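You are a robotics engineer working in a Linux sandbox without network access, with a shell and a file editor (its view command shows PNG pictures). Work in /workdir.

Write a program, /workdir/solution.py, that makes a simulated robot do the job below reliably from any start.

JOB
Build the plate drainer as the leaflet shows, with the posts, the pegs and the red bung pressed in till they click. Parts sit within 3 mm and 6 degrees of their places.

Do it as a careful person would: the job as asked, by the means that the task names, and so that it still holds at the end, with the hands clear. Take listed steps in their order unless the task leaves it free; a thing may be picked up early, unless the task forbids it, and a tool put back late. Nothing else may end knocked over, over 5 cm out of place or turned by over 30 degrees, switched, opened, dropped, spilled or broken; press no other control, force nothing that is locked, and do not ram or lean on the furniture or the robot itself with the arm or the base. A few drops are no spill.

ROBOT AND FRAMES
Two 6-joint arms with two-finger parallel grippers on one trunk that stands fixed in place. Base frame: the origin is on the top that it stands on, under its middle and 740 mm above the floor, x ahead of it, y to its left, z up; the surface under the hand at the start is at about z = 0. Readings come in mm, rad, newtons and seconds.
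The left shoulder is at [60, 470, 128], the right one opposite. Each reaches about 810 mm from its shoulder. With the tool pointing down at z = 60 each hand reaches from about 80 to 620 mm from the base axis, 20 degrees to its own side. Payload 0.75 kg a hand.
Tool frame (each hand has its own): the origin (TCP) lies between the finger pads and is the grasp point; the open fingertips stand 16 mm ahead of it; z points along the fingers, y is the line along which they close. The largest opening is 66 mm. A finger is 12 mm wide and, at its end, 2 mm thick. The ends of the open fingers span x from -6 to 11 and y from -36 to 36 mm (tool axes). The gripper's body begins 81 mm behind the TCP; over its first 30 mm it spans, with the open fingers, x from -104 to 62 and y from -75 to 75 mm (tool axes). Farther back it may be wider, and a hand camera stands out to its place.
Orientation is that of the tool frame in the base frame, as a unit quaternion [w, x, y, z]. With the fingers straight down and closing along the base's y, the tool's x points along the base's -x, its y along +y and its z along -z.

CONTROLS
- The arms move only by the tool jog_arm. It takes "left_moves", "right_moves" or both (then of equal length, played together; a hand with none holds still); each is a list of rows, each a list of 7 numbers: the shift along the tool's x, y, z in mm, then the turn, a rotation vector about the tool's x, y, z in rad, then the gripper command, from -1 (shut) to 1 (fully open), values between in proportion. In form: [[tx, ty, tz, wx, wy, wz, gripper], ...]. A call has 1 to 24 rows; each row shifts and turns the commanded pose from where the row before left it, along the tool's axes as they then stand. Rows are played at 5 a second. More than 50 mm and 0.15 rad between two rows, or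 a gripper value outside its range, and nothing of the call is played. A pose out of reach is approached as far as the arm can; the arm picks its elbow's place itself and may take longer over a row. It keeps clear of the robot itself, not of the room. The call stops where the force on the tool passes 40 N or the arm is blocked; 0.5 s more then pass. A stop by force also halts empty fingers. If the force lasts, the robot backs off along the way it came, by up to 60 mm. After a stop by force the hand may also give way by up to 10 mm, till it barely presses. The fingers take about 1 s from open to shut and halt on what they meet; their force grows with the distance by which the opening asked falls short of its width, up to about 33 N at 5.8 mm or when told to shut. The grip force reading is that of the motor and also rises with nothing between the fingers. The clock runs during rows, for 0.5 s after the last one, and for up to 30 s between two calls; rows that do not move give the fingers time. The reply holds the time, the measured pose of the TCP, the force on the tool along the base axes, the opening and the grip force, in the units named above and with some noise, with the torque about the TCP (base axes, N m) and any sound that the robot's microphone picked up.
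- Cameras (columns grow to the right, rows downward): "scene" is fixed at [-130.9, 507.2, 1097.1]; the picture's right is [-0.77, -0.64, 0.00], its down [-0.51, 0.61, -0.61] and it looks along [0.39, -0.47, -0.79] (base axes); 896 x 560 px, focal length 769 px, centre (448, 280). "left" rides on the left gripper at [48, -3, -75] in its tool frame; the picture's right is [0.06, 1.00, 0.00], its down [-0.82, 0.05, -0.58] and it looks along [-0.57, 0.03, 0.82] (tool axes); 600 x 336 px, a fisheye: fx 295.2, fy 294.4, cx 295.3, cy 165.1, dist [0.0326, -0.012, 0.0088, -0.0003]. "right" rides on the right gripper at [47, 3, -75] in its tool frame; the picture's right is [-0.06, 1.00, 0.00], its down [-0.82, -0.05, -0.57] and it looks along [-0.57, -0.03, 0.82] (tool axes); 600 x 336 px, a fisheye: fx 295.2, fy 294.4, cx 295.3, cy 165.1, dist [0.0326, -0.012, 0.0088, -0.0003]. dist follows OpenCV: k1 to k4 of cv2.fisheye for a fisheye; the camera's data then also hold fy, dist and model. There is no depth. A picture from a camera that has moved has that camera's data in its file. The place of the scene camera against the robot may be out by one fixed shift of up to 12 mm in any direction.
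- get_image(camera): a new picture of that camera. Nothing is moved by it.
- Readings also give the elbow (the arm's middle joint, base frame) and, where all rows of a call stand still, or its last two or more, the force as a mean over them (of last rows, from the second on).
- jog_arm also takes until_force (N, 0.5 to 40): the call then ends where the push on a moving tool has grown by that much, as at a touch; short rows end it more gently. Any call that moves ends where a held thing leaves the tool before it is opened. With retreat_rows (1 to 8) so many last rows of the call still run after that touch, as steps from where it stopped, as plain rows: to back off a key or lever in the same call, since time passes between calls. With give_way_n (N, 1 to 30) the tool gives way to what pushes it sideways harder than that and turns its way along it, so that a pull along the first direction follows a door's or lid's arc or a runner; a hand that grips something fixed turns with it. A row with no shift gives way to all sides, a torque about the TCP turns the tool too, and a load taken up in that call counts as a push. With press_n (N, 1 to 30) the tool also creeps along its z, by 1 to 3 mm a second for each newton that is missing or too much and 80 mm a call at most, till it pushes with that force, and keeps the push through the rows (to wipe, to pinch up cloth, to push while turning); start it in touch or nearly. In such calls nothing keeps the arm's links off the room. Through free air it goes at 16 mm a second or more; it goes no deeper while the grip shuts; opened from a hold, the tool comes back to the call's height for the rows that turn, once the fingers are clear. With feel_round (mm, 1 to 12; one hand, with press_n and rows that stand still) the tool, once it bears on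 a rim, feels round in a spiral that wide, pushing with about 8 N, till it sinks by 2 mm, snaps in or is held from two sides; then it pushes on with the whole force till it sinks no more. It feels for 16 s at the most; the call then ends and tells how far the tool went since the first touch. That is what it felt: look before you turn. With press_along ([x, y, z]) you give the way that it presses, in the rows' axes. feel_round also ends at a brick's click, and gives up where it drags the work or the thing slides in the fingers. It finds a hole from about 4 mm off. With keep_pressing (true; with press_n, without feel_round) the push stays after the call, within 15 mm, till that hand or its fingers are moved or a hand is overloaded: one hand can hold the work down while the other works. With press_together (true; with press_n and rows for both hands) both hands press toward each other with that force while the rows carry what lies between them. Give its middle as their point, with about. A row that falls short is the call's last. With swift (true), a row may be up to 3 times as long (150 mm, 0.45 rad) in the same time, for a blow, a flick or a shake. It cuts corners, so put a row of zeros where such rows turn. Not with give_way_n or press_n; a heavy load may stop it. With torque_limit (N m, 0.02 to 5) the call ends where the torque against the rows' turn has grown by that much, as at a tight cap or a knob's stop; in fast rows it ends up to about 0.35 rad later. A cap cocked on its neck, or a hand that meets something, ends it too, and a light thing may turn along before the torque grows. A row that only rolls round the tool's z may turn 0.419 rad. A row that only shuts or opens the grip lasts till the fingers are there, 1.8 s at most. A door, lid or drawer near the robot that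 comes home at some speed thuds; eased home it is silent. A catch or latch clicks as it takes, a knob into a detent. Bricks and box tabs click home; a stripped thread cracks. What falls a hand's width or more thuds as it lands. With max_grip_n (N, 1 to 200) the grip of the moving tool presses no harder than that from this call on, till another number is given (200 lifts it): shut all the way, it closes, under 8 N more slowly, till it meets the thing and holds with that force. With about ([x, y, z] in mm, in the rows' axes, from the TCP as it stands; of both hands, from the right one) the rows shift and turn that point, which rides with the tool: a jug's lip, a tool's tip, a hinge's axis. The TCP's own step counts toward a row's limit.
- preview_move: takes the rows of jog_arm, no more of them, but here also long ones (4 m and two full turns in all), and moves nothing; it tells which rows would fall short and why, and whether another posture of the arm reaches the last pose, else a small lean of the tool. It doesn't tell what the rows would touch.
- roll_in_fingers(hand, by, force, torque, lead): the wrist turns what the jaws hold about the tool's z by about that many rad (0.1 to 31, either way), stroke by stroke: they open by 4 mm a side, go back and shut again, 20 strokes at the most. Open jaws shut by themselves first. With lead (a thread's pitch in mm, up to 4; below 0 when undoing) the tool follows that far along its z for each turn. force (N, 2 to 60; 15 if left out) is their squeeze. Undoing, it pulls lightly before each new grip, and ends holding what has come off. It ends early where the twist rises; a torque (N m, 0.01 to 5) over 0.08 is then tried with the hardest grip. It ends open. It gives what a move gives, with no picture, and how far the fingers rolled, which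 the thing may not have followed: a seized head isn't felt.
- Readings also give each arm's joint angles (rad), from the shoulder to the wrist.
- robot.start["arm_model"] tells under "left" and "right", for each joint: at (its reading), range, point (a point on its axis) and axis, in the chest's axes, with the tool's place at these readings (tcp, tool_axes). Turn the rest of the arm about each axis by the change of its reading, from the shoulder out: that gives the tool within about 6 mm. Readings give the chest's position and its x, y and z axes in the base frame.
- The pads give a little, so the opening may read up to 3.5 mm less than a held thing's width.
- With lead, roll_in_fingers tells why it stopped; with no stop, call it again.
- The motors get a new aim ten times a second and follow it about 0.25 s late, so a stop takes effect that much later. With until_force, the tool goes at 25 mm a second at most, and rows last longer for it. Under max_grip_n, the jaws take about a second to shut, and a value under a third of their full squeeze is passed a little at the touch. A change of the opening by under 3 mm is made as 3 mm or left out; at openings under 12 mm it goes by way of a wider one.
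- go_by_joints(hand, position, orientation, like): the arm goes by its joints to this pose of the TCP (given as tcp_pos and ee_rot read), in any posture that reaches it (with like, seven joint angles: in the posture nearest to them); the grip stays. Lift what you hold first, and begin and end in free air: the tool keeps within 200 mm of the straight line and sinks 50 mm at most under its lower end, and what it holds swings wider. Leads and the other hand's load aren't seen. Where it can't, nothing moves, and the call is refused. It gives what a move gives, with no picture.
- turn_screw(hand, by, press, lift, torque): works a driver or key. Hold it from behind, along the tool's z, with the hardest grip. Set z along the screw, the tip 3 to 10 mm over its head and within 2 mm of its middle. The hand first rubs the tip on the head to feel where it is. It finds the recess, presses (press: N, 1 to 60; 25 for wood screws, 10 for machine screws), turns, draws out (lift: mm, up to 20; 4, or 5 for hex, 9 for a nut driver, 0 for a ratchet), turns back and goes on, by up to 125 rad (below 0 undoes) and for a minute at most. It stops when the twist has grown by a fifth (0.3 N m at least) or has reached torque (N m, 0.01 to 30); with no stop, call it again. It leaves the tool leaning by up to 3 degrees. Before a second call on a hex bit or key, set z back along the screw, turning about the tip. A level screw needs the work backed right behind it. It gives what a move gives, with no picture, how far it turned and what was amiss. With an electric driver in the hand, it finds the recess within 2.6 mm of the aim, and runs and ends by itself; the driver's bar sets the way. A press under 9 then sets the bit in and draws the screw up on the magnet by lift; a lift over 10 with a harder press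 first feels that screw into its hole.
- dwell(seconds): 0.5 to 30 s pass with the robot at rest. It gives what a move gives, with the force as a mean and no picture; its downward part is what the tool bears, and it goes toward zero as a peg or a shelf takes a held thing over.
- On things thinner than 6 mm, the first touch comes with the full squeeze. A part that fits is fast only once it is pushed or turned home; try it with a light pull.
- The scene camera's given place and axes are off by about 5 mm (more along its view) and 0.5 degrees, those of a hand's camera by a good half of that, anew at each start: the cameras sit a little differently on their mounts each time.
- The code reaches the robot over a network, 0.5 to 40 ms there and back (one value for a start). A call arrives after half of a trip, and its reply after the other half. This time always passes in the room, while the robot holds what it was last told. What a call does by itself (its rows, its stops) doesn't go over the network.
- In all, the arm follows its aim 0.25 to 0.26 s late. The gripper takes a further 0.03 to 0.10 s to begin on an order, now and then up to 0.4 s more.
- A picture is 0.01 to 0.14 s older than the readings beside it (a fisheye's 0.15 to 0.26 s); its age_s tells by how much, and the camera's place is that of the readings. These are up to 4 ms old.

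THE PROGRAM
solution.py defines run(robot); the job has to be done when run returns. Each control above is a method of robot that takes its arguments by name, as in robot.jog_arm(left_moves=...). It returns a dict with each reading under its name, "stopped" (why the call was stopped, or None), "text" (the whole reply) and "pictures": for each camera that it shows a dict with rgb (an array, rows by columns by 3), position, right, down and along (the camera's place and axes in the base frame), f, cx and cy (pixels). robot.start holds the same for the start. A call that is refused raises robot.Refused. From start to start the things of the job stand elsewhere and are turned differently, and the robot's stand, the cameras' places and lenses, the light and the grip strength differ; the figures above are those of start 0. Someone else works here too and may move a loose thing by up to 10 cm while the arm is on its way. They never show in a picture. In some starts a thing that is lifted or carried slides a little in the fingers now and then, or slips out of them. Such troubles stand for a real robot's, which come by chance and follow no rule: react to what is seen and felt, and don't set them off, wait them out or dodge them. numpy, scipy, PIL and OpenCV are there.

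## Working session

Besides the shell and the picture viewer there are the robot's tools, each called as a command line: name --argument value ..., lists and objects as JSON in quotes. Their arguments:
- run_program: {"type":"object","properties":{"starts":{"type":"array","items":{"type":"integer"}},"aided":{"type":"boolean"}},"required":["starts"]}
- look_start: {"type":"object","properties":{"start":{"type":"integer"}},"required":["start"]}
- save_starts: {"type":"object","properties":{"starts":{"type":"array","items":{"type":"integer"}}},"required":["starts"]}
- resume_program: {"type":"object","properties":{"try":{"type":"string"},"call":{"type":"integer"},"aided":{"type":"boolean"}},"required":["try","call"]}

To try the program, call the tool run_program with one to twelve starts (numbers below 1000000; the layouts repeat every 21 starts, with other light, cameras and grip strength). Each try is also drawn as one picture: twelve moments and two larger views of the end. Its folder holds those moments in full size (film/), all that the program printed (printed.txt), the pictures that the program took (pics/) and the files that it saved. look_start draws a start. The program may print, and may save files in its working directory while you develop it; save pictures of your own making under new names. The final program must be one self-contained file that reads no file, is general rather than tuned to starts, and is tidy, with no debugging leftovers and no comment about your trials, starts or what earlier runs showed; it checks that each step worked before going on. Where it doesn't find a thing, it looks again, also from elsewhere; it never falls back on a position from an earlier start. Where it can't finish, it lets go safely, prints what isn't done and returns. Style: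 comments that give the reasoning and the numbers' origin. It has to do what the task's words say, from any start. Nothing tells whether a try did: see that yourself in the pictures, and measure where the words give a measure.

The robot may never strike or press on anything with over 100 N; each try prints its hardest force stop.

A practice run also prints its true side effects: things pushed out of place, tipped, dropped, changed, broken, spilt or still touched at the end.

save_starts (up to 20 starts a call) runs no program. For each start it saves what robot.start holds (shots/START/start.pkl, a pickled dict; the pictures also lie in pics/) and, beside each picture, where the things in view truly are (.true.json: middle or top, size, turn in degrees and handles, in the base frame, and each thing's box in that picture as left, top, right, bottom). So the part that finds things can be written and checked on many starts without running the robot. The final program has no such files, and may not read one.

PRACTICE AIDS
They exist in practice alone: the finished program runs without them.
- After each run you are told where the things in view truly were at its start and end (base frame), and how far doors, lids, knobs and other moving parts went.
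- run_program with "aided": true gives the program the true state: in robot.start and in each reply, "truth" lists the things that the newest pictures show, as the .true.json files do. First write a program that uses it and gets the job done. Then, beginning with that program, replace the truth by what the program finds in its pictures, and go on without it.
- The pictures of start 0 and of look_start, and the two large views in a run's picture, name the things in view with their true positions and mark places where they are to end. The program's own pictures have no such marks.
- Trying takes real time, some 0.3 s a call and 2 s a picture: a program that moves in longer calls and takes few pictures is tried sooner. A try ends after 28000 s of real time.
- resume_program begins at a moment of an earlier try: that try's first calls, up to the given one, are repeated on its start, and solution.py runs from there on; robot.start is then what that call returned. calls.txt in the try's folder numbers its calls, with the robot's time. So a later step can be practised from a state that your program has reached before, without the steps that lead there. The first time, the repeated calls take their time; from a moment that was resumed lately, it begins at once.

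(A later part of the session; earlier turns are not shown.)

```bash
cd /workdir && cat src/55_arm* src/60_chart*
```

```text
# ---------------------------------------------------------------------------------------------
# An arm: its kinematics, the errors of these, and moves that allow for the joints' friction.
# ---------------------------------------------------------------------------------------------

class Trouble(Exception):
    """A step did not work out; the caller may try it another way."""


class Chain:
    """The arm as robot.start describes it: six revolute joints."""

    JOINTS = [0, 1, 3, 4, 5, 6]     # the third entry of the readings is no joint

    def __init__(self, start, side):
        model, chest = start["arm_model"][side], pose(start["chest position"])
        self.home, self.limits = np.array(model["at"])[self.JOINTS], np.array(model["range"])[self.JOINTS]
        self.axes = unit(np.array(model["axis"])[self.JOINTS])
        self.points = moved(chest, np.array(model["point"])[self.JOINTS])
        self.tool = chest @ pose(model["tcp"], Rotation.from_matrix(np.transpose(model["tool_axes"])).as_matrix())

    def forward(self, angles):
        """The tool's pose, and each joint's axis and a point on it."""
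        turned, shifted, axes, points = np.eye(3), np.zeros(3), np.zeros((6, 3)), np.zeros((6, 3))
        for i in range(6):
            axes[i], points[i] = turned @ self.axes[i], turned @ self.points[i] + shifted
            turned = turned @ rotation(self.axes[i] * (angles[i] - self.home[i]))
            shifted = points[i] - turned @ self.points[i]
        return pose(shifted, turned) @ self.tool, axes, points

    def slopes(self, angles):
        """The tool's pose and its Jacobian (base axes)."""
        tool, axes, points = self.forward(angles)
        return tool, np.vstack([np.cross(axes, tool[:3, 3] - points).T, axes.T])


def pose_error(goal, now):
    return np.r_[goal[:3, 3] - now[:3, 3], cv2.Rodrigues(goal[:3, :3] @ now[:3, :3].T)[0].ravel()]


def blend(a, b, share):
    error = pose_error(b, a) * share
    return pose(a[:3, 3] + error[:3], rotation(error[3:]) @ a[:3, :3])


class HandPhoto(Photo):
    def __init__(self, picture, arm):
        super().__init__(picture)
        self.arm, self.angles = arm, arm.angles.copy()

    @property
    def camera(self):
        return self.arm.true_pose(self.angles) @ self.arm.mount


class Arm:
    # What the readings don't know, as standard deviations: where the arm's foot stands, the
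    # joints' zeros, the gripper's seat on the wrist, and the sag of shoulder, elbow and wrist.
    ERRORS = np.r_[[5] * 3, [0.6 * DEG] * 3, np.array([3, 3, 3, 4, 4, 4]) * DEG, [0.7] * 3, [0.4 * DEG] * 3,
                   [0.5 * DEG] * 3]
    # How far a joint's command must lead it before it moves (rad), from small reversing steps.
    SLACK = np.array([2.5, 11.5, 6.0, 2.5, 3.0, 4.5]) * 1e-3
    # With a straighter elbow, friction alone reads as 40 N and stops the move.
    STRAIGHTEST = 0.5

    def __init__(self, robot, side):
        self.robot, self.side, self.chain = robot, side, Chain(robot.start, side)
        self.errors = np.zeros(len(self.ERRORS))
        self.opening, self.sounds = OPEN, ""
        self.slack, self.way = self.SLACK.copy(), np.zeros(6)
        self.read(robot.start)
        self.restart_command()
        self.given_mount = self.mount = inverse(self.chain.tool) @ camera_pose(robot.start["pictures"][side])

    def refined(self, angles, measured, rounding):
        """Joint angles that square rounded ones with the tool's measured pose."""
        tool, slopes = self.chain.slopes(angles)
        weighed = slopes.T / np.array([0.12] * 3 + [1e-3] * 3) ** 2
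        return angles + np.linalg.solve(weighed @ slopes + np.eye(6) / rounding ** 2, weighed @ pose_error(measured, tool))

    def read(self, reply):
        w, x, y, z = reply[self.side + "_ee_rot"]
        measured = pose(reply[self.side + "_tcp_pos"], Rotation.from_quat([x, y, z, w]).as_matrix())
        self.angles = self.refined(np.array(reply[self.side + "_joint angles"])[Chain.JOINTS], measured, 6e-4)
        self.gap, self.force = reply[self.side + "_finger_gap"], np.array(reply[self.side + "_contact_force"])

    def restart_command(self):
        self.command, self.lead = self.angles.copy(), np.zeros(6)
        self.way[:] = 0

    def true_frames(self, angles, errors):
        """As Chain.forward, with the errors allowed for."""
        tool, axes, points = self.chain.forward(angles)
        # Sag grows with how far the hand stands out from a joint, here in units of 400 mm.
        out = tool[:3, 3] - 100 * tool[:3, 2] - points
        levers = (out[:, 0] * axes[:, 1] - out[:, 1] * axes[:, 0]) / 400
        bent = angles + errors[6:12]
        bent[[1, 2, 4]] += errors[18:] * levers[[1, 2, 4]]
        tool, axes, points = self.chain.forward(bent)
        foot = shift(*self.chain.points[0]) @ nudge(errors[:6]) @ shift(*-self.chain.points[0])
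        return foot @ tool @ nudge(errors[12:18]), axes @ foot[:3, :3].T, moved(foot, points)

    def true_pose(self, angles):
        return self.true_frames(angles, self.errors)[0]

    def error_slopes(self, angles):
        """How each error nudges the tool, in the tool's frame."""
        back, steps = inverse(self.true_pose(angles)), self.errors + 1e-4 * np.eye(len(self.errors))
        return np.transpose([six_of(back @ self.true_frames(angles, errors)[0]) for errors in steps]) / 1e-4

    @property
    def place(self):
        return self.true_pose(self.angles)

    def balls(self, angles, in_hand):
        """Balls that fill the arm's links, followed by those given in the tool's frame."""
        tool, axes, points = self.true_frames(angles, self.errors)
        shoulder, elbow, wrist = points[[1, 2, 4]]
        # The upper arm is an L, 300 mm up and 60 mm ahead, with the elbow's motor in its corner.
        corner = shoulder + rotation(-axes[1] * np.arctan(60 / 300)) @ (elbow - shoulder) * 0.98
        links = np.vstack([np.linspace([*shoulder, 30], [*corner, 50], 7)[3:], np.linspace([*elbow, 46], [*wrist, 32], 8)])
        return np.vstack([links, moved_balls(tool, in_hand)])

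    def posture(self, goal):
        """Joint angles for a tool pose, elbow up and wrist unflipped, by the nominal geometry."""
        shoulder, elbow, wrist = self.chain.points[[1, 2, 4]]
        upper, fore = np.linalg.norm(elbow - shoulder), np.linalg.norm(wrist - elbow)
        out = goal[:3, 3] - goal[:3, 2] * np.linalg.norm(self.chain.tool[:3, 3] - wrist) - shoulder
        far = np.linalg.norm(out)
        if not 150 < far < upper + fore - 2:
            return None

        def arm_angles(v):
            d = np.linalg.norm(v)
            rise = np.arcsin(v[2] / d) + np.arccos((upper ** 2 + d ** 2 - fore ** 2) / (2 * upper * d))
            bend = np.arccos((d ** 2 - upper ** 2 - fore ** 2) / (2 * upper * fore))
            return np.array([np.arctan2(v[1], v[0]) * self.chain.axes[0, 2], -rise, bend])

        angles = self.chain.home.copy()
        angles[:3] += arm_angles(out) - arm_angles(wrist - shoulder)
        angles[3:5] = 0, self.chain.home[4]
        _, axes, points = self.chain.forward(angles)
        forearm = unit(points[4] - points[2])
        under = np.cross(axes[4], forearm)
        level = self.chain.home[4] - np.arccos(unit(wrist - elbow) @ self.chain.tool[:3, 2])
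        angles[3] = np.arctan2(np.cross(under, goal[:3, 2]) @ axes[3], under @ goal[:3, 2])
        angles[4] = level + np.arccos(np.clip(forearm @ goal[:3, 2], -1, 1))
        tool, axes, _ = self.chain.forward(angles)
        angles[5] = wrap(angles[5] + np.arctan2(np.cross(tool[:3, 0], goal[:3, 0]) @ axes[5], tool[:3, 0] @ goal[:3, 0]))
        return angles

    def solve(self, goal, seed=None):
        """Joint readings at which the tool truly stands at a pose, or None if it is out of reach."""
        angles = self.posture(goal) if seed is None else seed.copy()
        if angles is None:
            return None
        for _ in range(12):
            error = pose_error(goal, self.true_pose(angles))
            if abs(error[:3]).max() < 0.03 and abs(error[3:]).max() < 2e-4:
                return angles
            step = np.linalg.lstsq(self.chain.slopes(angles + self.errors[6:12])[1], error, rcond=None)[0]
            angles += step / max(1, abs(step).max() / 0.4)
        return None

    def ease(self, angles):
        """How far (rad) a posture is from the joints' ends, a straight elbow and a straight wrist."""
        if angles is None:
            return -1.0
        ends = np.minimum(angles - self.chain.limits[:, 0], self.chain.limits[:, 1] - angles).min()
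        return min(ends - 0.1, angles[2] - self.STRAIGHTEST, angles[4] - 0.25)

    def play(self, commands, **options):
        """Send joint commands as rows of jog_arm, one row each."""
        grip = float(np.clip(2 * self.opening / OPEN - 1, -1, 1))
        for first in range(0, len(commands), 24):
            rows, here = [], self.chain.forward(self.command)[0]
            for command in commands[first:first + 24]:
                there = self.chain.forward(command)[0]
                rows.append([*six_of(inverse(here) @ there).tolist(), grip])
                here, self.command = there, command.copy()
            reply = self.robot.jog_arm(**{self.side + "_moves": rows}, **options)
            self.read(reply)
            self.sounds += reply["text"]
            if reply["stopped"]:
                self.restart_command()
                raise Trouble(f"the {self.side} arm {reply['stopped']}")

    def rows_between(self, first, last, speed):
        """Even steps of the joints that jog_arm accepts: 50 mm and 0.15 rad a row, five a second."""
        count = 1
        while True:
            steps = np.linspace(first, last, count + 1)
            poses = [self.chain.forward(step)[0] for step in steps]
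            moves = np.array([pose_error(b, a) for a, b in zip(poses, poses[1:])])
            excess = max(np.linalg.norm(moves[:, :3], axis=1).max() / min(48, speed / 5 + 15),
                         np.linalg.norm(moves[:, 3:], axis=1).max() / 0.145, abs(steps[1] - first).max() / 0.2)
            if excess <= 1:
                return list(steps[1:])
            count = max(count + 1, int(count * excess))

    def follow(self, path, speed=200.0):
        """Run through joint postures. Each command leads by the slack in the way its joint goes."""
        before, way_before, commands = self.angles.copy(), self.way.copy(), []
        here, command, way = self.angles.copy(), self.command.copy(), np.zeros(6)
        for posture in path:
            going = abs(posture - here) > 6e-4
            way[going], here[going] = np.sign(posture - here)[going], posture[going]
            goal = np.where(going, posture + self.lead + way * self.slack, command)
            rows = self.rows_between(command, goal, speed)
            # The motors lag by a good row, so a long run rests for one lest it cut the next corner.
            commands += rows + [goal] * (len(rows) > 1)
            command = goal
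        self.play(commands + [command] * (len(rows) == 1))
        self.learn_friction(before, way_before, way)

    def learn_friction(self, before, way_before, way):
        """Update the middle of each joint's dead band from where the joint came to rest."""
        lag, went = self.command - self.angles, self.angles - before
        surprise = lag - self.lead - way * self.slack
        slid = (way != 0) & (abs(went) > 1.5e-3)
        # A short step back measures the width of the band; a long one mostly the change in sag.
        back = slid & (way == -way_before) & (abs(went).max() < 0.08)
        self.slack[back] = np.clip(self.slack + 0.15 * way * surprise, 0.6 * self.SLACK, 1.5 * self.SLACK)[back]
        stuck = (way != 0) & ~slid
        self.lead[slid] = (lag - way * self.slack)[slid]
        self.lead[stuck] += (way * np.maximum(way * surprise, 0))[stuck]
        self.way[slid] = way[slid]

    def line(self, goals, speed=200.0, start=None):
        """The postures along straight lines through tool poses, a row's time apart."""
        angles = self.angles if start is None else start
        here, path = self.true_pose(angles), []
        for goal in goals:
            error = pose_error(goal, here)
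            count = int(np.ceil(max(np.linalg.norm(error[:3]) / (speed / 5), np.linalg.norm(error[3:]) / 0.12, 0.1)))
            for i in range(count):
                angles = self.solve(blend(here, goal, (i + 1) / count), angles)
                if self.ease(angles) < -0.09:
                    raise Trouble(f"a way is out of the {self.side} arm's reach")
                path.append(angles)
            here = goal
        return path

    def go(self, *goals, speed=200.0):
        self.follow(self.line(goals, speed), speed)

    def settle(self, goal, within, points=((0, 0, 0),), tries=6):
        """Creep up on a pose till the given points of the tool's frame are near their places."""
        for attempt in range(tries + 1):
            miss = moved(self.place, points) - moved(goal, points)
            worst = np.linalg.norm(miss * (1, 1, 0.5), axis=1).max()
            if worst < within or attempt == tries:
                return worst
            self.go(goal)

    def open_to(self, opening, **options):
        self.opening = opening
        self.play([self.command] * 2, **options)

    def photograph(self):
        picture = self.robot.get_image(camera=self.side)["pictures"][self.side]
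        # A resting arm creeps toward its command, so the picture's own pose is the newest reading.
        self.angles = self.refined(self.angles, camera_pose(picture) @ inverse(self.given_mount), 3e-3)
        photo = HandPhoto(picture, self)
        for body in FINGER_BODIES:
            for side in (1, -1):
                photo.cover(moved(inverse(self.mount), (body + self.gap / 2 * Y) * (1, side, 1)), 3)
        return photo

    def find_fingers(self, picture):
        """The camera sits some millimetres off its given place: measure that on the fingertips."""
        fit = Photo(picture).search(finger_outline(self.gap), inverse(self.mount), spread(2.5, 0.4), tries=1500)
        if fit.support > 0.6:
            self.mount = inverse(fit.place)
        return fit.support > 0.6


def camera_pose(picture):
    axes = np.transpose([picture["right"], picture["down"], picture["along"]])
    return pose(picture["position"], Rotation.from_matrix(axes).as_matrix())


# ---------------------------------------------------------------------------------------------
# The chart: one Kalman filter for the errors of both arms and the places of all things.
# ---------------------------------------------------------------------------------------------

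def flat(mm, degrees):
    """The covariance of a pose that stays on the table."""
    return spread((mm, mm, 0), (0, 0, degrees))


class Thing:
    """Its seat is its pose in the frame of what holds it: a hand, another thing or the table."""

    def __init__(self, kind, seat, holder=None):
        self.kind, self.seat, self.holder = kind, seat, holder

    @property
    def place(self):
        return self.seat if self.holder is None else self.holder.place @ self.seat

    @property
    def root(self):
        return self.holder.root if isinstance(self.holder, Thing) else self


class Chart:
    # What the model of an arm leaves unexplained in one picture, taken at the wrist.
    ARM_NOISE = carry(shift(z=-100)) @ spread(0.3, 0.08) @ carry(shift(z=-100)).T

    def __init__(self, arms):
        self.slots, self.covariance = {}, np.zeros((0, 0))
        for arm in arms:
            self.enter(arm, np.diag(arm.ERRORS ** 2))

    def enter(self, key, covariance):
        """Start, or start again, the estimate for an arm or a thing."""
        if key not in self.slots:
            self.slots[key] = np.arange(len(covariance)) + len(self.covariance)
            self.covariance = np.pad(self.covariance, (0, len(covariance)))
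        self.covariance[self.slots[key], :] = self.covariance[:, self.slots[key]] = 0
        self.loosen(key, covariance)

    def loosen(self, key, covariance):
        self.covariance[np.ix_(self.slots[key], self.slots[key])] += covariance

    def expect(self, photo, thing):
        """A thing's pose in the camera's frame, its slopes by the state, and the arms' own noise."""
        view = inverse(photo.camera) @ thing.place
        slopes, noise = np.zeros((6, len(self.covariance))), np.zeros((6, 6))
        link, within = thing, np.eye(4)
        while isinstance(link, Thing):
            slopes[:, self.slots[link]] = carry(inverse(within))
            link, within = link.holder, link.seat @ within
        # A hand's camera sees what that hand holds whatever the arm's errors are.
        if link is not photo.arm:
            hands = [(photo.arm, photo.angles, -carry(inverse(photo.arm.mount @ view)))]
            hands += [(link, link.angles, carry(inverse(within)))] if link else []
            for arm, angles, lever in hands:
                slopes[:, self.slots[arm]] = lever @ arm.error_slopes(angles)
                noise += lever @ self.ARM_NOISE @ lever.T
        return view, slopes, noise + spread(0.02, 0.01)

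    def guess(self, photo, thing):
        """Where a thing should show in a picture, and the covariance of that."""
        view, slopes, noise = self.expect(photo, thing)
        return view, slopes @ self.covariance @ slopes.T + noise

    def apply(self, step):
        for key, slot in self.slots.items():
            if isinstance(key, Thing):
                key.seat = key.seat @ nudge(step[slot])
            else:
                key.errors = key.errors + step[slot]

    def absorb(self, photo, thing, fit):
        """Update the chart by a fit. Returns False, changing nothing, if the two can't be squared."""
        # However many edge points there are, the shapes themselves are good to about 0.1 mm only.
        error = np.linalg.inv(fit.information + np.linalg.inv(spread(300, 200))) + spread(0.1, 0.03)
        before = {key: dict(vars(key)) for key in self.slots}
        step = np.zeros(len(self.covariance))
        for _ in range(3):
            view, slopes, noise = self.expect(photo, thing)
            news = six_of(inverse(view) @ fit.place) + slopes @ step
            trust = np.linalg.inv(slopes @ self.covariance @ slopes.T + noise + error)
            gain = self.covariance @ slopes.T @ trust
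            change = gain @ news - step
            self.apply(change)
            step += change
            if abs(slopes @ change)[:3].max() < 1.5:
                break
        if news @ trust @ news > 60:
            for key, values in before.items():
                vars(key).update(values)
            return False
        self.covariance = self.covariance - gain @ slopes @ self.covariance
        self.covariance = (self.covariance + self.covariance.T) / 2
        return True
```

```bash
cd /workdir && cat src/70_space* src/75_bench* rec.py x0.py x1.py; cut -c1-400 xt.py
```

```text
# ---------------------------------------------------------------------------------------------
# Planning: postures and ways that keep an arm clear of everything known.
# ---------------------------------------------------------------------------------------------

FAR, NEAR = 16.0, 2.5       # clearances: for quick moves (the tool sags by up to 10 mm), for slow ones
STANDOFF = 60.0             # the hand comes straight at a part, and leaves it, over this distance


def strain(angles):
    """How unhandy a posture is: a stretched arm and a straight or twisted wrist place badly."""
    return (2 * max(0.9 - angles[2], 0) + 2 * max(0.8 - angles[4], 0) + 0.4 * abs(angles[3])
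            + max(abs(angles[5]) - 2.3, 0) + 2 * max(angles[2] - 2.4, 0))


def effort(a, b):
    return float(np.linalg.norm((a - b) * (1, 1, 1, 0.4, 0.5, 0.3)))


def load(opening, part=None, seat=None):
    """Balls, in the tool's frame, for the hand and what it holds."""
    balls = hand_balls(round(opening))
    return balls if part is None else np.vstack([balls, moved_balls(part.seat if seat is None else seat, part.kind.shape.balls)])


class Space:
    """A snapshot of what one arm has to keep clear of."""

    def __init__(self, arm, things, other_arm):
        self.arm, self.other_arm = arm, other_arm
        self.solids = [(thing.kind, inverse(thing.place)) for thing in things]
        bounds = np.array([thing.kind.shape.bounds for thing in things])
        self.middles = np.array([moved(thing.place, b.mean(0)) for thing, b in zip(things, bounds)])
        self.halves = np.array([abs(thing.place[:3, :3]) @ (b[1] - b[0]) / 2 for thing, b in zip(things, bounds)])

    @staticmethod
    def between(a, b):
        return (np.linalg.norm(a[:, None, :3] - b[:, :3], axis=2) - a[:, 3:] - b[:, 3]).min()

    def gap(self, balls, enough):
        outside = np.maximum(abs(balls[:, None, :3] - self.middles) - self.halves, 0)
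        rough = (np.linalg.norm(outside, axis=2) - balls[:, 3:]).min(0)
        # Fingertips may graze the table when they take something off it.
        least = min(enough, (balls[:, 2] - balls[:, 3]).min() + NEAR + 1)
        for (kind, back), distance in zip(self.solids, rough):
            if distance < least + kind.berth:
                least = kind.shape.gap(moved_balls(back, balls), least + kind.berth) - kind.berth
        return least

    def clearance(self, angles, in_hand, enough=60.0):
        balls = self.arm.balls(angles, in_hand)
        links, hand = balls[:-len(in_hand)], balls[-len(in_hand):]
        # Links are drawn generously, so the hand may come right up to those of its own arm.
        own = self.between(links[:-3], hand) + 20
        return min(self.gap(balls, enough), own, self.between(balls, self.other_arm) - 6)

    def stretch(self, first, last, in_hand, seed=None):
        """The postures at both ends of a straight move, and its clearance; None if it won't do."""
        count, path, least = int(np.linalg.norm(last[:3, 3] - first[:3, 3]) / 15) + 2, [seed], FAR
        for share in np.linspace(0, 1, count):
            path.append(self.arm.solve(blend(first, last, share), path[-1]))
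            if self.arm.ease(path[-1]) < 0:
                return None
            least = min(least, self.clearance(path[-1], in_hand, least))
            if least < NEAR:
                return None
        return path[1], path[-1], least

    def passable(self, a, b, in_hand):
        """Whether the joints may run straight from a to b; tight ends must widen out on the way."""
        ends = [min(self.clearance(angles, in_hand, FAR), FAR) - 1.5 for angles in (a, b)]
        probes = np.array([self.arm.balls(angles, in_hand)[:, :3] for angles in np.linspace(a, b, 5)])
        length = 4 * np.linalg.norm(np.diff(probes, axis=0), axis=2).max() + 1e-6
        gone = 0.0
        while gone < length:
            need = min(FAR - 1.5, ends[0] + 0.1 * gone, ends[1] + 0.1 * (length - gone))
            spare = self.clearance(a + (b - a) * gone / length, in_hand) - need
            if spare < 0:
                return False
            gone += max(spare, 8)
        return True

    def route(self, goal, in_hand):
        """The cheapest way to a posture over a few higher or drawn-in ones, or None."""
        start, arm = self.arm.angles, self.arm
        if self.passable(start, goal, in_hand):
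            return [goal]
        anchors = [start, goal, (start + goal) / 2]
        vias = [arm.solve(shift(z=rise) @ arm.true_pose(q), q) for q in anchors for rise in (50, 110, 170)]
        vias += [q - np.array([0, lean, 0, 0, 0, 0]) for q in anchors for lean in (0.15, 0.35)]
        random = np.random.default_rng(0)
        for _ in range(3):
            nodes = [start, goal] + [q for q in vias if arm.ease(q) > 0 and self.clearance(q, in_hand, FAR) >= FAR]
            queue, reached = [(0.0, 0.0, [0])], set()
            while queue:
                _, cost, path = heapq.heappop(queue)
                if path[-1] in reached or (len(path) > 1 and not self.passable(*(nodes[i] for i in path[-2:]), in_hand)):
                    continue
                if path[-1] == 1:
                    return [nodes[i] for i in path[1:]]
                reached.add(path[-1])
                for i in set(range(len(nodes))) - reached:
                    further = cost + effort(nodes[path[-1]], nodes[i]) + 0.05
                    heapq.heappush(queue, (further + effort(nodes[i], goal), further, path + [i]))
            vias += [start + (goal - start) * random.uniform(-0.2, 1.2, 6) + random.normal((0, -0.2, 0, 0, 0, 0), 0.25)
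                     for _ in range(20)]
        return None

    def visits(self, frame, kind, grasp, seat, rise, count=5):
        """Ways to have a hand at a part that stands at `frame`: (cost, turn), the best first.

        The open hand must be able to come and go along its fingers, and the shut one to carry the
        part, which has the pose `seat` in the hand, straight up or down over `rise`.
        """
        postures = [(self.arm.posture(frame @ turn @ inverse(seat)), turn) for turn in kind.turns]
        postures = sorted((p for p in postures if self.arm.ease(p[0]) > -0.25), key=lambda p: strain(p[0]))
        found, shut = [], load(grasp.width)
        for rough, turn in postures:
            tool = frame @ turn @ inverse(seat)
            coming = self.stretch(tool, tool @ shift(z=-STANDOFF), load(grasp.opening), rough)
            lifting = coming and self.stretch(tool, shift(z=rise) @ tool, shut, coming[0])
            if lifting:
                found.append((strain(coming[0]) + 4 / min(coming[2], lifting[2]), turn))
                if len(found) == count:
                    break
        return sorted(found, key=lambda visit: visit[0])


# ---------------------------------------------------------------------------------------------
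# The bench: both arms, the things found so far, and looking at them.
# ---------------------------------------------------------------------------------------------

class Bench:
    # The line of sight, in the camera's frame, through the middle of the band above the fingers.
    SIGHT = unit((0, -0.3, 1))

    def __init__(self, robot):
        self.left, self.right = self.arms = Arm(robot, "left"), Arm(robot, "right")
        self.chart, self.things = Chart(self.arms), [Thing(TRUNK, np.eye(4))]

    def add(self, kind, seat, doubt, holder=None):
        thing = Thing(kind, seat, holder)
        self.things.append(thing)
        self.chart.enter(thing, doubt)
        return thing

    def all(self, kind):
        return [thing for thing in self.things if thing.kind is kind]

    def contents(self, holder):
        return [thing for thing in self.things if thing.holder is holder]

    def other(self, arm):
        return self.right if arm is self.left else self.left

    def load(self, arm):
        return load(max(arm.gap, arm.opening), *self.contents(arm))

    def space(self, arm, *skip):
        other = self.other(arm)
        things = [thing for thing in self.things if thing not in skip and thing.holder is not arm]
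        return Space(arm, things, other.balls(other.angles, load(other.gap)))

    def travel(self, arm, goal):
        """Go to a posture, round whatever is in the way."""
        route = None if arm.ease(goal) < -0.05 else self.space(arm).route(goal, self.load(arm))
        if route is None:
            raise Trouble(f"the {arm.side} arm finds no free way")
        arm.follow(route)

    def park(self, arm):
        """Rest an arm high on its own side, out of the other's way."""
        side = 1 if arm is self.left else -1
        goal = arm.solve(pose((290, side * 370, 270), pointing(-side * 25)))
        if effort(arm.angles, goal) > 0.1:
            self.travel(arm, goal)

    def viewpoints(self, arm, target, distance, pitches=(-10, 10, 28, 45), rolls=(0,)):
        """Postures from which a point is in plain view, the nearest first."""
        space, in_hand, options = self.space(arm), self.load(arm), []
        for yaw, pitch, roll in product(range(-180, 180, 20), pitches, rolls):
            axes = pointing(yaw, pitch, roll)
            tool = pose(target - axes @ moved(arm.mount, self.SIGHT * distance), axes)
            rough = arm.posture(tool)
            if arm.ease(rough) > 0:
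                options.append((effort(arm.angles, rough) + strain(rough) + abs(pitch - 10) / 100, tool, rough))
        for _, tool, rough in sorted(options, key=lambda option: option[0]):
            angles = arm.solve(tool, rough)
            if arm.ease(angles) > 0 and space.clearance(angles, in_hand, FAR + 4) > FAR + 3:
                yield angles

    def whole(self, thing):
        """A thing's shape and the things that this stands for: packed parts count with their holder."""
        shape, members = thing.kind.shape, self.contents(thing) if thing.kind in PACKED else []
        for member in members:
            shape = shape.plus(member.kind.shape, member.seat)
        return shape, [thing] + members

    def in_front(self, photo, members):
        """Everything else that may hide edges in a picture, the other arm included."""
        back, other, body = inverse(photo.camera), self.other(photo.arm), Shape()
        balls = other.balls(other.angles, load(other.gap))
        body.bars = np.c_[balls[:, :3] - balls[:, 3:] * Z, balls[:, :3] + balls[:, 3:] * Z, balls[:, 3] + 1]
        return [(body, back)] + [(thing.kind.shape, back @ thing.place) for thing in self.things if thing not in members]

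    def measure(self, photo, thing):
        shape, members = self.whole(thing)
        return photo.search(shape, *self.chart.guess(photo, thing), self.in_front(photo, members))

    def see(self, photo, thing, least=0.5):
        """Correct the chart by a thing's edges in a picture. Returns whether it showed as expected."""
        fit = self.measure(photo, thing)
        return fit.count >= 20 and fit.support >= least and self.chart.absorb(photo, thing, fit)


class Rec:
    """Development wrapper: records every call and reply."""
    def __init__(s,robot):
        import time
        s._r=robot;s.start=robot.start;s.Refused=robot.Refused;s.log=[('start',{},s._strip(robot.start))];s._t=time.time()
    def _strip(s,o):
        o=dict(o);o['pictures']={c:{k:v for k,v in p.items() if k!='rgb'} for c,p in o.get('pictures',{}).items()};return o
    def __getattr__(s,n):
        def f(**k):
            o=getattr(s._r,n)(**k);s.log.append((n,k,s._strip(o)))
            for c,p in o.get('pictures',{}).items():
                import cv2,os
                os.makedirs('im',exist_ok=True);cv2.imwrite(f'im/{len(s.log)-1:04d}_{c}.png',p['rgb'][...,::-1])
            return o
        return f
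    def save(s):
        import pickle,time
        pickle.dump(s.log,open('log.pkl','wb'));print('real time',round(time.time()-s._t),'from',time.strftime('%H:%M:%S',time.gmtime(s._t)))
# experiment scaffolding: seeds from the truth
import os,time
ROOMS={0:((723,-578,1),(547,-168,1)),1:((746,-637,0),(551,-221,0.4)),14:((721,-592,0),(525,-185,0))}
def run(robot):
    robot=Rec(robot)
    np.set_printoptions(suppress=True,linewidth=200,precision=2)
    n=int(os.getcwd().split('start')[-1].split('_')[0])
    try: go(robot,n)
    finally: robot.save()
def seeded(robot,n):
    B=Bench(robot);L,R=B.arms
    for a in B.arms:a.find_fingers(robot.start['pictures'][a.side])
    T={}
    for name,x,y,yaw in TRUE[n%21]:T.setdefault(name,[]).append(on_table(x,y,yaw*DEG))
    r,l=ROOMS[n%21]
    B.add(ROOM,on_table(*r[:2],r[2]*DEG),flat(10,1));B.add(LEAFLET,on_table(*l[:2],l[2]*DEG),flat(10,1))
    base=B.add(BASE,T['drainer base'][0],flat(1,.3))
    h=T['plate hoop'];c=np.mean([t[:3,3] for t in h],0)
    stand=B.add(STAND,pose(c,h[0][:3,:3]),flat(5,1.5));block=B.add(BLOCK,T['corner post'][0]@shift(45,20),flat(5,2))
    for H in(stand,block):
        for k,s in PACKED[H.kind]:B.add(k,s,spread(.2,.3),H)
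    for name,k in(('spoon caddy',CADDY),('drain bung',BUNG),('long rail',LONG_RAIL),('short rail',SHORT_RAIL)):
        for t in T.get(name,[]):B.add(k,t,flat(5,2))
    B.park(L)
    for arm in(R,L):
        if arm is L:B.park(R)
        used=[]
        for k in range(5):
            c=moved(base.place,(-60 if arm is L else (0,-40,40,0,60)[k],0,16))
            for q in B.viewpoints(arm,c,(340,290,260,300,240)[k]+(40 if arm is L else 0),rolls=(0,) if k==0 else(-22,0,22)):
                if all(np.linalg.norm((q-u)*(1,1,1,1,1,.5))>0.75 for u in used):break
            used.append(q);B.travel(arm,q);look(B,arm,base)
    B.park(L)
    return B,base,stand,block
def look(B,arm,*things,ph=None):
    ph=ph or arm.photograph();out=[]
    for t in things:
        g,d=B.chart.guess(ph,t);f=B.measure(ph,t);e=six_of(inverse(g)@f.place)
        ok=f.count>=20 and f.support>=0.45 and B.chart.absorb(ph,t,f);out.append(ok)
        print(f'  [{len(arm.robot.log)-1}] {arm.side[0]} {t.kind.name} n={f.count} s={f.support:.2f}',e[:3],e[3:]/DEG,'' if ok else 'REJECTED')
    snap(B,ph,things)
    return all(out)
def snap(B,ph,things):
    import pickle
    os.makedirs('ov',exist_ok=True);n=len(ph.arm.robot.log)-1
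    pickle.dump(dict(side=ph.arm.side,cam=ph.camera,clear=cv2.imencode('.png',ph.clear)[1],things=[(t.kind.name,t.place,t in things or t.holder in things and t.holder.kind in PACKED) for t in B.things]),open(f'ov/{n:04d}.pkl','wb'))
def said(arm):
    t=[l for l in arm.robot.log[-1][2]['text'].split('\n') if not l.startswith(('left','right','clock','chest'))]
    return ' | '.join(t)
def pick(B,arm,part,grasp,turn,rise):
    goal=lambda back:part.place@turn@grasp.tool@shift(z=-back)
    arm.open_to(grasp.opening);B.travel(arm,arm.solve(goal(STANDOFF)))
    B.chart.loosen(part.root,flat(1.5,.5));look(B,arm,part.root)
    arm.go(goal(15),speed=100);print('  settle',arm.settle(goal(0),1.2,tries=3))
    miss=six_of(inverse(goal(0))@arm.place);q=arm.place
    arm.open_to(0);print('  miss',miss[:3],miss[3:]/DEG,'gap',arm.gap,'moved',pose_error(arm.place,q)[:3],said(arm))
    part.holder,part.seat=arm,shift(-miss[0],0,-miss[2])@inverse(grasp.tool)
    c=carry(inverse(part.seat)@shift(PAD_X,0,8));B.chart.enter(part,c@spread((1,.5,1.2),(2.5 if part.kind is HOOP else .7,2.5,.7))@c.T)
    arm.go(shift(z=rise)@arm.place,speed=60);print('  lifted gap',arm.gap,arm.force,said(arm))
def plan(B,arm,part,frame,rise,depth,grasps=None):
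    sp=B.space(arm,part);best=[]
    for g in sorted(grasps or part.kind.grasps,key=lambda g:g.cost):
        if best and g.cost>min(b[0] for b in best):break
        a=sp.visits(part.place,part.kind,g,inverse(g.tool),rise)
        b=a and (sp.visits(frame,part.kind,g,inverse(g.tool),depth+20) if frame is not None else [(0,None)])
        if b:best.append((g.cost+a[0][0]/2+b[0][0],g,a[0][1],b[0][1]))
    return min(best,key=lambda b:b[0]) if best else None
def state(tag,arm,part,frame):
    tips=moved(inverse(frame)@part.place,part.kind.tips[:2])-part.kind.tips[:2]
    o=arm.robot.log[-1][2]
    print(f'  {tag}',tips.ravel(),'F',np.array(o.get(arm.side+'_mean force',arm.force)),'gap',arm.gap,'lag',((arm.command-arm.angles)*1e3).round(),said(arm))
def lean(arm,goal,rows=3):
    q=arm.solve(goal,arm.angles)+arm.lead
    arm.play(list(np.linspace(arm.command,q,rows+1)[1:])+[q,q])
def insert(B,arm,part,holder,seat,turn,depth,press):
    frame=lambda:holder.place@seat@turn
    goal=lambda h:shift(z=h)@frame()@inverse(part.seat)
    B.travel(arm,arm.solve(goal(depth+20)))
    L=B.other(arm)
    try:B.travel(L,next(B.viewpoints(L,frame()[:3,3]+(0,0,depth+25),260,pitches=(50,62,75))))
    except (StopIteration,Trouble):
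        try:B.travel(L,next(B.viewpoints(L,frame()[:3,3]+(0,0,depth+25),360,pitches=(50,62,75))))
        except (StopIteration,Trouble):print('no watcher')
    B.chart.loosen(holder.root,flat(.7,.2))
    look(B,arm,part,holder);arm.go(goal(depth+8),speed=60)
    look(B,arm,part,holder);w=arm.settle(goal(depth+3),.7,moved(part.seat,part.kind.tips));state('above',arm,part,frame())
    snap(B,L.photograph(),[part,holder])
    arm.go(goal(depth-4),speed=30);state('enter',arm,part,frame())
    lean(arm,goal(depth/2-4));state('mid',arm,part,frame())
    lean(arm,goal(-4));state('down',arm,part,frame())
    snap(B,L.photograph(),[part,holder]);snap(B,arm.photograph(),[part,holder])
    if press=='own':
        for k in(10,20,30,40,50):
            lean(arm,goal(-k));state(f'lean{k}',arm,part,frame())
        snap(B,L.photograph(),[part,holder])
        lean(arm,goal(0),5);state('relax',arm,part,frame())
    elif press:
        for f in(10,20,30):
            r=arm.robot.jog_arm(**{arm.side+'_moves':[[0,0,0,0,0,0,-1]]*8},press_n=f,press_along=(arm.place[:3,:3].T@-Z).tolist());arm.read(r);state(f'press{f}',arm,part,frame())
        arm.restart_command();snap(B,L.photograph(),[part,holder])
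def release(B,arm,part,holder,seat,turn,grasp):
    q=arm.place;arm.open_to(grasp.opening);print('  opened',pose_error(arm.place,q)[:3],said(arm))
    part.holder,part.seat=holder,seat;B.chart.enter(part,spread((1,1,3),1.5))
    arm.go(arm.place@shift(z=-STANDOFF),speed=80)
    B.chart.loosen(holder.root,flat(2,.6));look(B,arm,holder,part);look(B,B.other(arm),holder,part);print('  seat',six_of(inverse(seat)@part.seat)*(1,1,1,57,57,57))
    B.park(B.other(arm))
def job(B,part,holder,seat,rise,depth,press=None):
    t=time.time();R=B.right;p=plan(B,R,part,holder.place@seat,rise,depth)
    print('==',part.kind.name,'plan',p and round(p[0],2),p and list(part.kind.grasps).index(p[1]),round(time.time()-t,1),'s')
    if not p:return
    pick(B,R,part,p[1],p[2],rise);insert(B,R,part,holder,seat,p[3],depth,press);release(B,R,part,holder,seat,p[3],p[1])
def go(robot,n):
    B,base,stand,block=seeded(robot,n);R=B.right;k=n//21
    def close(t,z):
        B.travel(R,next(B.viewpoints(R,t.place[:3,3]+(0,0,z),230)));look(B,R,t)
    if k in(0,1):
        close(block,40);press='own' if k==0 else 'builtin'
        job(B,B.all(PEG)[0],base,shift(*PEG_SOCKETS[0],8),38,18,press)
        job(B,B.all(POST)[0],base,shift(*CORNERS[3],10),38,18,press)
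    if k==2:
        for i in range(2):job(B,B.all(HOOP)[i],base,shift(HOOP_XS[i],0,8),48,24)
        c=B.all(CADDY)[0];close(c,40);job(B,c,base,shift(*FENCE,FLOOR),25,16)
TRUE={0: [('drainer base', 411.0, -190.0, -86.0), ('plate hoop', 358.0, 160.0, -92.0), ('plate hoop', 357.0, 130.0, -92.0), ('plate hoop', 356.0, 100.0, -92.0), ('plate hoop', 355.0, 70.0, -92.0), ('plate hoop', 354.0, 40.0, -92.0), ('plate hoop', 353.0, 10.0, -92.0), ('spoon caddy', 456.0, -456.0, -56.0), ('caddy divider', 359.0, 190.0, -2.0), ('long rail', 153.0, -71.0, 76.0), ('short rail', 383
```

```bash
cd /workdir && cat fake.py ov.py dv.py lay.py; ls runs; ls runs/010_start21 runs/010_start21/ov
```

```text
"""Kinematic stand-in for the robot, to catch crashes before a real try."""
import pickle,numpy as np,sys,os,time
ns={};exec(open('/workdir/solution.py').read(),ns);globals().update({k:v for k,v in ns.items() if k[0]!='_'})
class Fake:
    class Refused(Exception):pass
    def __init__(s,n):
        s.start=pickle.load(open(f'/workdir/shots/{n%21}/start.pkl','rb'));s.A={d:Arm(s,d) for d in('left','right')};s.o=dict(s.start,pictures={},stopped=None,text='')
    def jog_arm(s,**k):
        for d,a in s.A.items():
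            for r in k.get(d+'_moves',[]):
                assert np.linalg.norm(r[:3])<=50 and np.linalg.norm(r[3:6])<=.15
                g=a.chain.forward(a.angles)[0]@nudge(np.array(r[:6]))
                for _ in range(5):t,J=a.chain.slopes(a.angles);a.angles=a.angles+np.linalg.lstsq(J,pose_error(g,t),rcond=None)[0]
                s.o[d+'_finger_gap']=max(33*(r[6]+1),5)
            t=a.chain.forward(a.angles)[0];q=Rotation.from_matrix(t[:3,:3]).as_quat()
            s.o[d+'_tcp_pos']=t[:3,3];s.o[d+'_ee_rot']=[q[3],*q[:3]];s.o[d+'_joint angles']=np.insert(a.angles,2,0)
        return dict(s.o)
    def get_image(s,camera):
        a=s.A[camera];c=a.chain.forward(a.angles)[0]@a.given_mount
        return dict(text='',pictures={camera:dict(s.start['pictures'][camera],rgb=np.zeros((336,600,3),np.uint8),position=c[:3,3],right=c[:3,0],down=c[:3,1],along=c[:3,2])})
if __name__=='__main__':
    n=int(sys.argv[1]);os.makedirs(f'/tmp/f_start{n}',exist_ok=True);os.chdir(f'/tmp/f_start{n}');ns['run'](Fake(n))
"""ov.py RUN n1 n2 ... : overlays of the chart on the run's pictures. n may be n:x0,y0,x1,y1"""
from dv import *
KINDS={k.name:k for k in list(globals().values()) if isinstance(k,Kind)}
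def loadov(run,n,log=None):
    log=log or pickle.load(open(run+'/log.pkl','rb'));d=pickle.load(open(f'{run}/ov/{n:04d}.pkl','rb'))
    c=dict(log[n][2]['pictures'][d['side']]);c['rgb']=cv2.imread(f"{run}/im/{n:04d}_{d['side']}.png")[...,::-1]
    ph=Photo(c);ph.clear=cv2.imdecode(d['clear'],0);ph.cam=d['cam'];ph.number=n
    return ph,[(KINDS[k],p,s) for k,p,s in d['things']]
def show(run,n,crop=None,w=900,draw=True,log=None):
    ph,T=loadov(run,n,log);crop=crop or (0,0,600,336);s=w/(crop[2]-crop[0])
    im=cv2.resize((255*(np.clip(ph.rgb,0,255)/255)**.75).astype(np.uint8),None,fx=s,fy=s,interpolation=cv2.INTER_CUBIC)[...,::-1].copy()
    items=[(k.shape,inverse(ph.cam)@p) for k,p,_ in T]
    for (k,p,on),it in zip(T,items):
        if not(on and draw):continue
        _,px,nn,_,_=ph.edges(*it,[x for x in items if x is not it])
        for a,b in zip(px,nn):
            a=(a+.5)*s-.5;t=b[::-1]*(1,-1)*max(1,s*.4);cv2.line(im,tuple(((a-t)*16).astype(int)),tuple(((a+t)*16).astype(int)),(0,255,0) if k.name in('base','stand','block') else (255,0,255),1,cv2.LINE_AA,4)
    im=im[int(crop[1]*s):int(crop[3]*s),int(crop[0]*s):int(crop[2]*s)].copy();cv2.putText(im,f'{run[5:]} {n}',(3,16),0,.55,(0,255,255),1);return im
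if __name__=='__main__':
    ims=[];crop=None;w=800;cols=2;draw=True
    for a in sys.argv[1:]:
        if a.startswith('runs'):run=a.rstrip('/');log=pickle.load(open(run+'/log.pkl','rb'))
        elif a.startswith('c='):crop=tuple(map(int,a[2:].split(','))) if a[2:] else None
        elif a.startswith('w='):w=int(a[2:]);cols=1800//w
        elif a.startswith('d='):draw=a=='d=1'
        else:ims.append(show(run,int(a),crop,w,draw,log))
    tile(ims,'a',cols)
"""Offline helpers."""
import glob,json,pickle,time,sys
for _f in sorted(glob.glob('/workdir/src/*.py')): exec(compile(open(_f).read(),_f,'exec'))
np.set_printoptions(suppress=True,linewidth=200,precision=2)
def loadpic(png):
    c=json.load(open(png[:-4]+'.json'));c['rgb']=cv2.imread(png)[...,::-1];return c
def campose(c): return pose(c['position'],Rotation.from_matrix(np.array([c['right'],c['down'],c['along']]).T).as_matrix())
def toolpose(o,side):
    q=o[side+'_ee_rot'];return pose(o[side+'_tcp_pos'],Rotation.from_quat([*q[1:],q[0]]).as_matrix())
def runpics(run):
    log=pickle.load(open(run+'/log.pkl','rb'));last=log[0][2];out=[]
    for i,(n,k,o) in enumerate(log):
        if 'left_tcp_pos' in o:last=o
        if n=='get_image':
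            c=dict(o['pictures'][k['camera']]);c['rgb']=cv2.imread(f"{run}/im/{i:04d}_{k['camera']}.png")[...,::-1]
            out.append((i,k['camera'],c,last))
    return out
def overlay(ph,items,s=3,crop=None,gamma=0.8,mask=True):
    im=cv2.resize((255*(np.clip(ph.rgb,0,255)/255)**gamma).astype(np.uint8),None,fx=s,fy=s,interpolation=cv2.INTER_CUBIC)[...,::-1].copy()
    if mask:
        cs,_=cv2.findContours(cv2.resize(ph.clear,None,fx=s,fy=s,interpolation=cv2.INTER_NEAREST),cv2.RETR_LIST,cv2.CHAIN_APPROX_SIMPLE);cv2.drawContours(im,cs,-1,(255,0,255),1)
    for it in items:
        sh,pl=it[:2];oth=[x[:2] for x in items if x is not it]
        p,px,n,c,num=ph.edges(sh,pl,oth)
        oe=it[2][num] if len(it)>2 and it[2] is not None else np.ones(len(num))
        for a,b,w in zip(px,n,oe):
            a=(a+0.5)*s-0.5;t=b[::-1]*(1,-1)*max(1,s*0.7)
            cv2.line(im,tuple(((a-t)*16).astype(int)),tuple(((a+t)*16).astype(int)),(0,255,0) if w>0.3 else (0,0,255),1,cv2.LINE_AA,4)
    if crop:im=im[int(crop[1]*s):int(crop[3]*s),int(crop[0]*s):int(crop[2]*s)]
    return im
def tile(ims,out,cols=2):
    h=max(i.shape[0] for i in ims);w=max(i.shape[1] for i in ims);M=np.zeros((h*((len(ims)+cols-1)//cols),w*min(cols,len(ims)),3),np.uint8)
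    for k,i in enumerate(ims):M[k//cols*h:k//cols*h+i.shape[0],k%cols*w:k%cols*w+i.shape[1]]=i
    cv2.imwrite('/workdir/v/'+out+'.png',M)
def triang(obs):
    A=np.zeros((3,3));b=np.zeros(3)
    for o,d in obs:
        M=np.eye(3)-np.outer(d,d);A+=M;b+=M@o
    return np.linalg.solve(A,b)
def bundle(build,par,views,free,doubt,iters=4,reach=3.0,shared=False,psig=2.0,verbose=True):
    """views: list of dict(ph,place,guess,others,arg). Refines model parameters and poses together."""
    par=dict(par);hold=np.linalg.inv(doubt);nf=len(free)
    for it in range(iters):
        nv=1 if shared else len(views);H=np.zeros((nf+6*nv,)*2);g=np.zeros(nf+6*nv);sup=[];res=[]
        cache={}
        for k,v in enumerate(views):
            arg=v.get('arg',())
            if arg not in cache:cache[arg]=(build(par,*arg),[build({**par,n:par[n]+1e-3},*arg) for n in free])
            sh,shs=cache[arg];ph=v['ph'];pl=v['place'];eye=inverse(pl)[:3,3]
            p,px,n,c,num=ph.edges(sh,pl,v.get('others',()))
            if len(p)<6:continue
            rows=np.einsum('ni,nij->nj',n,ph.slopes(pl,p));J=np.zeros((len(p),len(g)))
            for j,s2 in enumerate(shs):
                if len(s2.samples)!=len(sh.samples):continue
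                p2,_,_,_,n2=s2.facing(eye);full=np.full((len(sh.samples),3),np.nan);full[n2]=p2
                J[:,j]=np.nan_to_num(dots(rows[:,:3],(full[num]-p)/1e-3))
            o=nf+(0 if shared else 6*k);J[:,o:o+6]=rows
            wh,cl=ph.crossings(px,n,c,reach);w=cl*np.exp(-0.5*(wh/(reach*0.45))**2);b=np.arange(len(p)),w.argmax(1);w=w[b];r=wh[b]
            H+=(J.T*w)@J;g+=J.T@(w*r);sup.append(w.mean());res.append(np.sqrt((w*r*r).sum()/w.sum()))
            oe=np.full(len(sh.samples),np.nan);oe[num]=w;v['on']=oe
            if not shared or k==0:H[o:o+6,o:o+6]+=hold;g[o:o+6]-=hold@six_of(inverse(v['guess'])@pl)
        H[:nf,:nf]+=np.eye(nf)/psig**2;d=np.linalg.solve(H+1e-9*np.eye(len(H)),g)
        for j,n in enumerate(free):par[n]+=d[j]
        for k,v in enumerate(views):o=nf+(0 if shared else 6*k);v['place']=v['place']@nudge(d[o:o+6])
    sd=np.sqrt(np.diag(np.linalg.inv(H+1e-9*np.eye(len(H))))[:nf])
    if verbose:print('support %.2f rms %.2f'%(np.mean(sup),np.mean(res)),' '.join(f'{n}={par[n]:.2f}({s:.2f})' for n,s in zip(free,sd)))
    return par
def nominal_ik(chain,goal,q):
    q=q.copy()
    for _ in range(30):
        t,J=chain.slopes(q);e=pose_error(goal,t)
        if abs(e).max()<1e-6:break
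        q+=np.linalg.lstsq(J,e,rcond=None)[0]
    return q
def fake_robot(run):
    log=pickle.load(open(run+'/log.pkl','rb'))
    class Fake:
        start=dict(log[0][2]);start['pictures']={s:loadpic(f'{run}/pics/000_{s}.png') for s in('left','right')}
        def get_image(s,camera):return {'pictures':{camera:s.pic}}
    return Fake(),log
def joint_log(run,side):
    """per jog call: index, rows' joint commands, measured angles, reply"""
    rob,log=fake_robot(run);A=Arm(rob,side);cmd=A.angles.copy();out=[]
    for i,(n,k,o) in enumerate(log):
        if n!='jog_arm' or side+'_moves' not in k:continue
        T=A.chain.forward(cmd)[0];cs=[]
        for r in k[side+'_moves']:
            T=T@nudge(np.array(r[:6]));cmd=nominal_ik(A.chain,T,cmd);cs.append(cmd)
        A.read(o);out.append((i,np.array(cs),A.angles.copy(),o,k))
        if o['stopped']:cmd=A.angles.copy()
    return out
def plot(series,w=600,h=260,title=''):
    im=np.full((h,w,3),255,np.uint8);al=np.concatenate([np.asarray(s,float) for s in series]);lo,hi=al.min(),al.max();hi+=1e-9
    cols=[(0,0,0),(0,0,255),(255,0,0),(0,150,0),(200,0,200),(0,160,200),(120,120,120)]
    for s,c in zip(series,cols):
        pts=np.c_[np.linspace(10,w-10,len(s)),h-10-(np.asarray(s)-lo)/(hi-lo)*(h-30)]
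        cv2.polylines(im,[(pts*16).astype(np.int32)],False,c,1,cv2.LINE_AA,4)
        for p in pts:cv2.circle(im,tuple(p.astype(int)),2,c,-1)
    cv2.putText(im,f'{title} [{lo:.1f},{hi:.1f}]',(5,14),0,0.45,(0,0,0));return im
def replay(run,verbose=False):
    rob,log=fake_robot(run);A={s:Arm(rob,s) for s in('left','right')}
    for a in A.values():a.find_fingers(rob.start['pictures'][a.side])
    ch=Chart(list(A.values()));ch.put('base',on_table(395,-200,-90*DEG),30,6);S=[];P={}
    for i,cam,c,o in runpics(run):
        if cam=='scene':continue
        a=A[cam];a.read(o);q=a.angles.copy();rob.pic=c;ph=a.photograph();P[i]=ph;ph.number=i
        g,d=ch.guess(ph,'base');f=ph.search(BASE,g,d);e=six_of(inverse(g)@f.place)
        ok=ch.absorb(ph,'base',f) if f.support>0.55 and f.count>150 else None
        if verbose:print(i,cam,'sup %.2f'%f.support,f.count,e[:3],e[3:]/DEG,ok,(ph.angles-q)*1e3)
        if ok:S.append((ph,'base',f))
        if len(S) in(5,10) and ok:ch.rework(S)
    ch.rework(S)
    for ph in P.values():ph.cam=ch.camera(ph);ph.maps={}
    return rob,A,ch,P
def views():
    D=pickle.load(open('/workdir/views.pkl','rb'));out={}
    for n,(P,T) in D.items():
        Q={}
        for i,d in P.items():
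            p=Photo.__new__(Photo);p.__dict__=dict(d,rgb=d['rgb'].astype(np.float32));Q[i]=p
        out[n]=(Q,T)
    return out
def crop_at(ph,point,half=(110,80),s=4,items=(),gamma=.7):
    c=ph.project(moved(inverse(ph.cam),point));x=int(np.clip(c[0]-half[0],0,600-2*half[0]));y=int(np.clip(c[1]-half[1],0,336-2*half[1]))
    im=overlay(ph,list(items),s,(x,y,x+2*half[0],y+2*half[1]),gamma,False).copy();cv2.putText(im,f'{ph.number} @{x},{y}',(3,16),0,.55,(0,255,255),1);return im
import json,glob,numpy as np,cv2
def things(s):
    seen={}
    for f in glob.glob(f'/workdir/shots/{s}/pics/*.true.json'):
        for t in json.load(open(f))['things'] or []:
            seen[(t['name'],tuple(t['centre']))]=t
    return list(seen.values())
COL={'drainer base':(150,150,150),'plate hoop':(255,255,255),'spoon caddy':(0,200,0),'long rail':(255,120,0),'short rail':(90,90,90),'drain bung':(0,0,255),'corner post':(200,200,255)}
def draw(s,k=0.36):
    im=np.full((int(850*k),int(1250*k),3),30,np.uint8)
    P=lambda x,y:(int((570-y)*k),int((780-x)*k))
    for x in range(0,800,100):cv2.line(im,P(x,570),P(x,-680),(50,50,50))
    for y in range(-600,600,100):cv2.line(im,P(-70,y),P(780,y),(50,50,50) if y else (80,80,80))
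    for sy in(470,-470):
        cv2.circle(im,P(60,sy),int(100*k),(0,120,120));cv2.circle(im,P(60,sy),int(570*k),(0,70,70))
    cv2.circle(im,P(0,0),int(50*k),(0,120,120))
    for t in things(s):
        c=np.array(t['centre'][:2]);a=np.radians(t['yaw']);u=np.array([np.cos(a),np.sin(a)]);v=np.array([-u[1],u[0]])
        pts=[P(*(c+i*u*t['size'][0]/2+j*v*t['size'][1]/2)) for i,j in((1,1),(1,-1),(-1,-1),(-1,1))]
        cv2.polylines(im,[np.array(pts)],True,COL.get(t['name'],(0,255,255)),1,cv2.LINE_AA)
    cv2.putText(im,str(s),(5,20),0,0.6,(255,255,255));return im
if __name__=='__main__':
    print({t['name'] for s in range(20) for t in things(s)})
    cv2.imwrite('v/a.png',np.vstack([np.hstack([draw(s) for s in range(r*4,r*4+4)]) for r in range(5)]))
002_start1
003_start0
004_start0
005_start0
006_start0
006_start1
007_start0
007_start1
007_start14
008_start0
008_start1
008_start2
008_start3
008_start4
008_start5
009_start0
009_start1
009_start2
009_start3
009_start4
009_start5
010_start0
010_start14
010_start21
010_start35
010_start42
010_start56
runs/010_start21:
calls.txt
film
film.png
im
log.pkl
ov
pics
printed.txt
solution.py

runs/010_start21/ov:
0003.pkl
0005.pkl
0007.pkl
0009.pkl
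0011.pkl
0014.pkl
0016.pkl
0018.pkl
0020.pkl
0022.pkl
0025.pkl
0028.pkl
0035.pkl
0037.pkl
0041.pkl
0045.pkl
0046.pkl
0050.pkl
0053.pkl
0054.pkl
0058.pkl
0065.pkl
0067.pkl
0069.pkl
0073.pkl
0074.pkl
0078.pkl
0081.pkl
0082.pkl
```

View /workdir/start0/pics/000_scene.png

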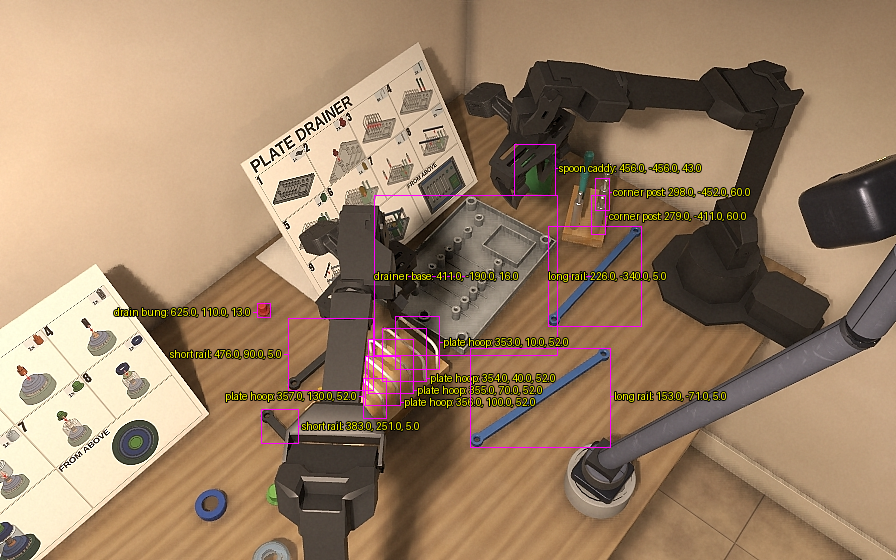

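```bash
cd /workdir && python3 lay.py && cp v/a.png v/lay.png && python3 ov.py runs/010_start21 w=600 35 37 41 45 46 53 65 67 69 73 74 82
```

```text
{'short rail', 'plate hoop', 'spoon caddy', 'long rail', 'drainer base', 'caddy divider', 'drain bung', 'corner post'}
```

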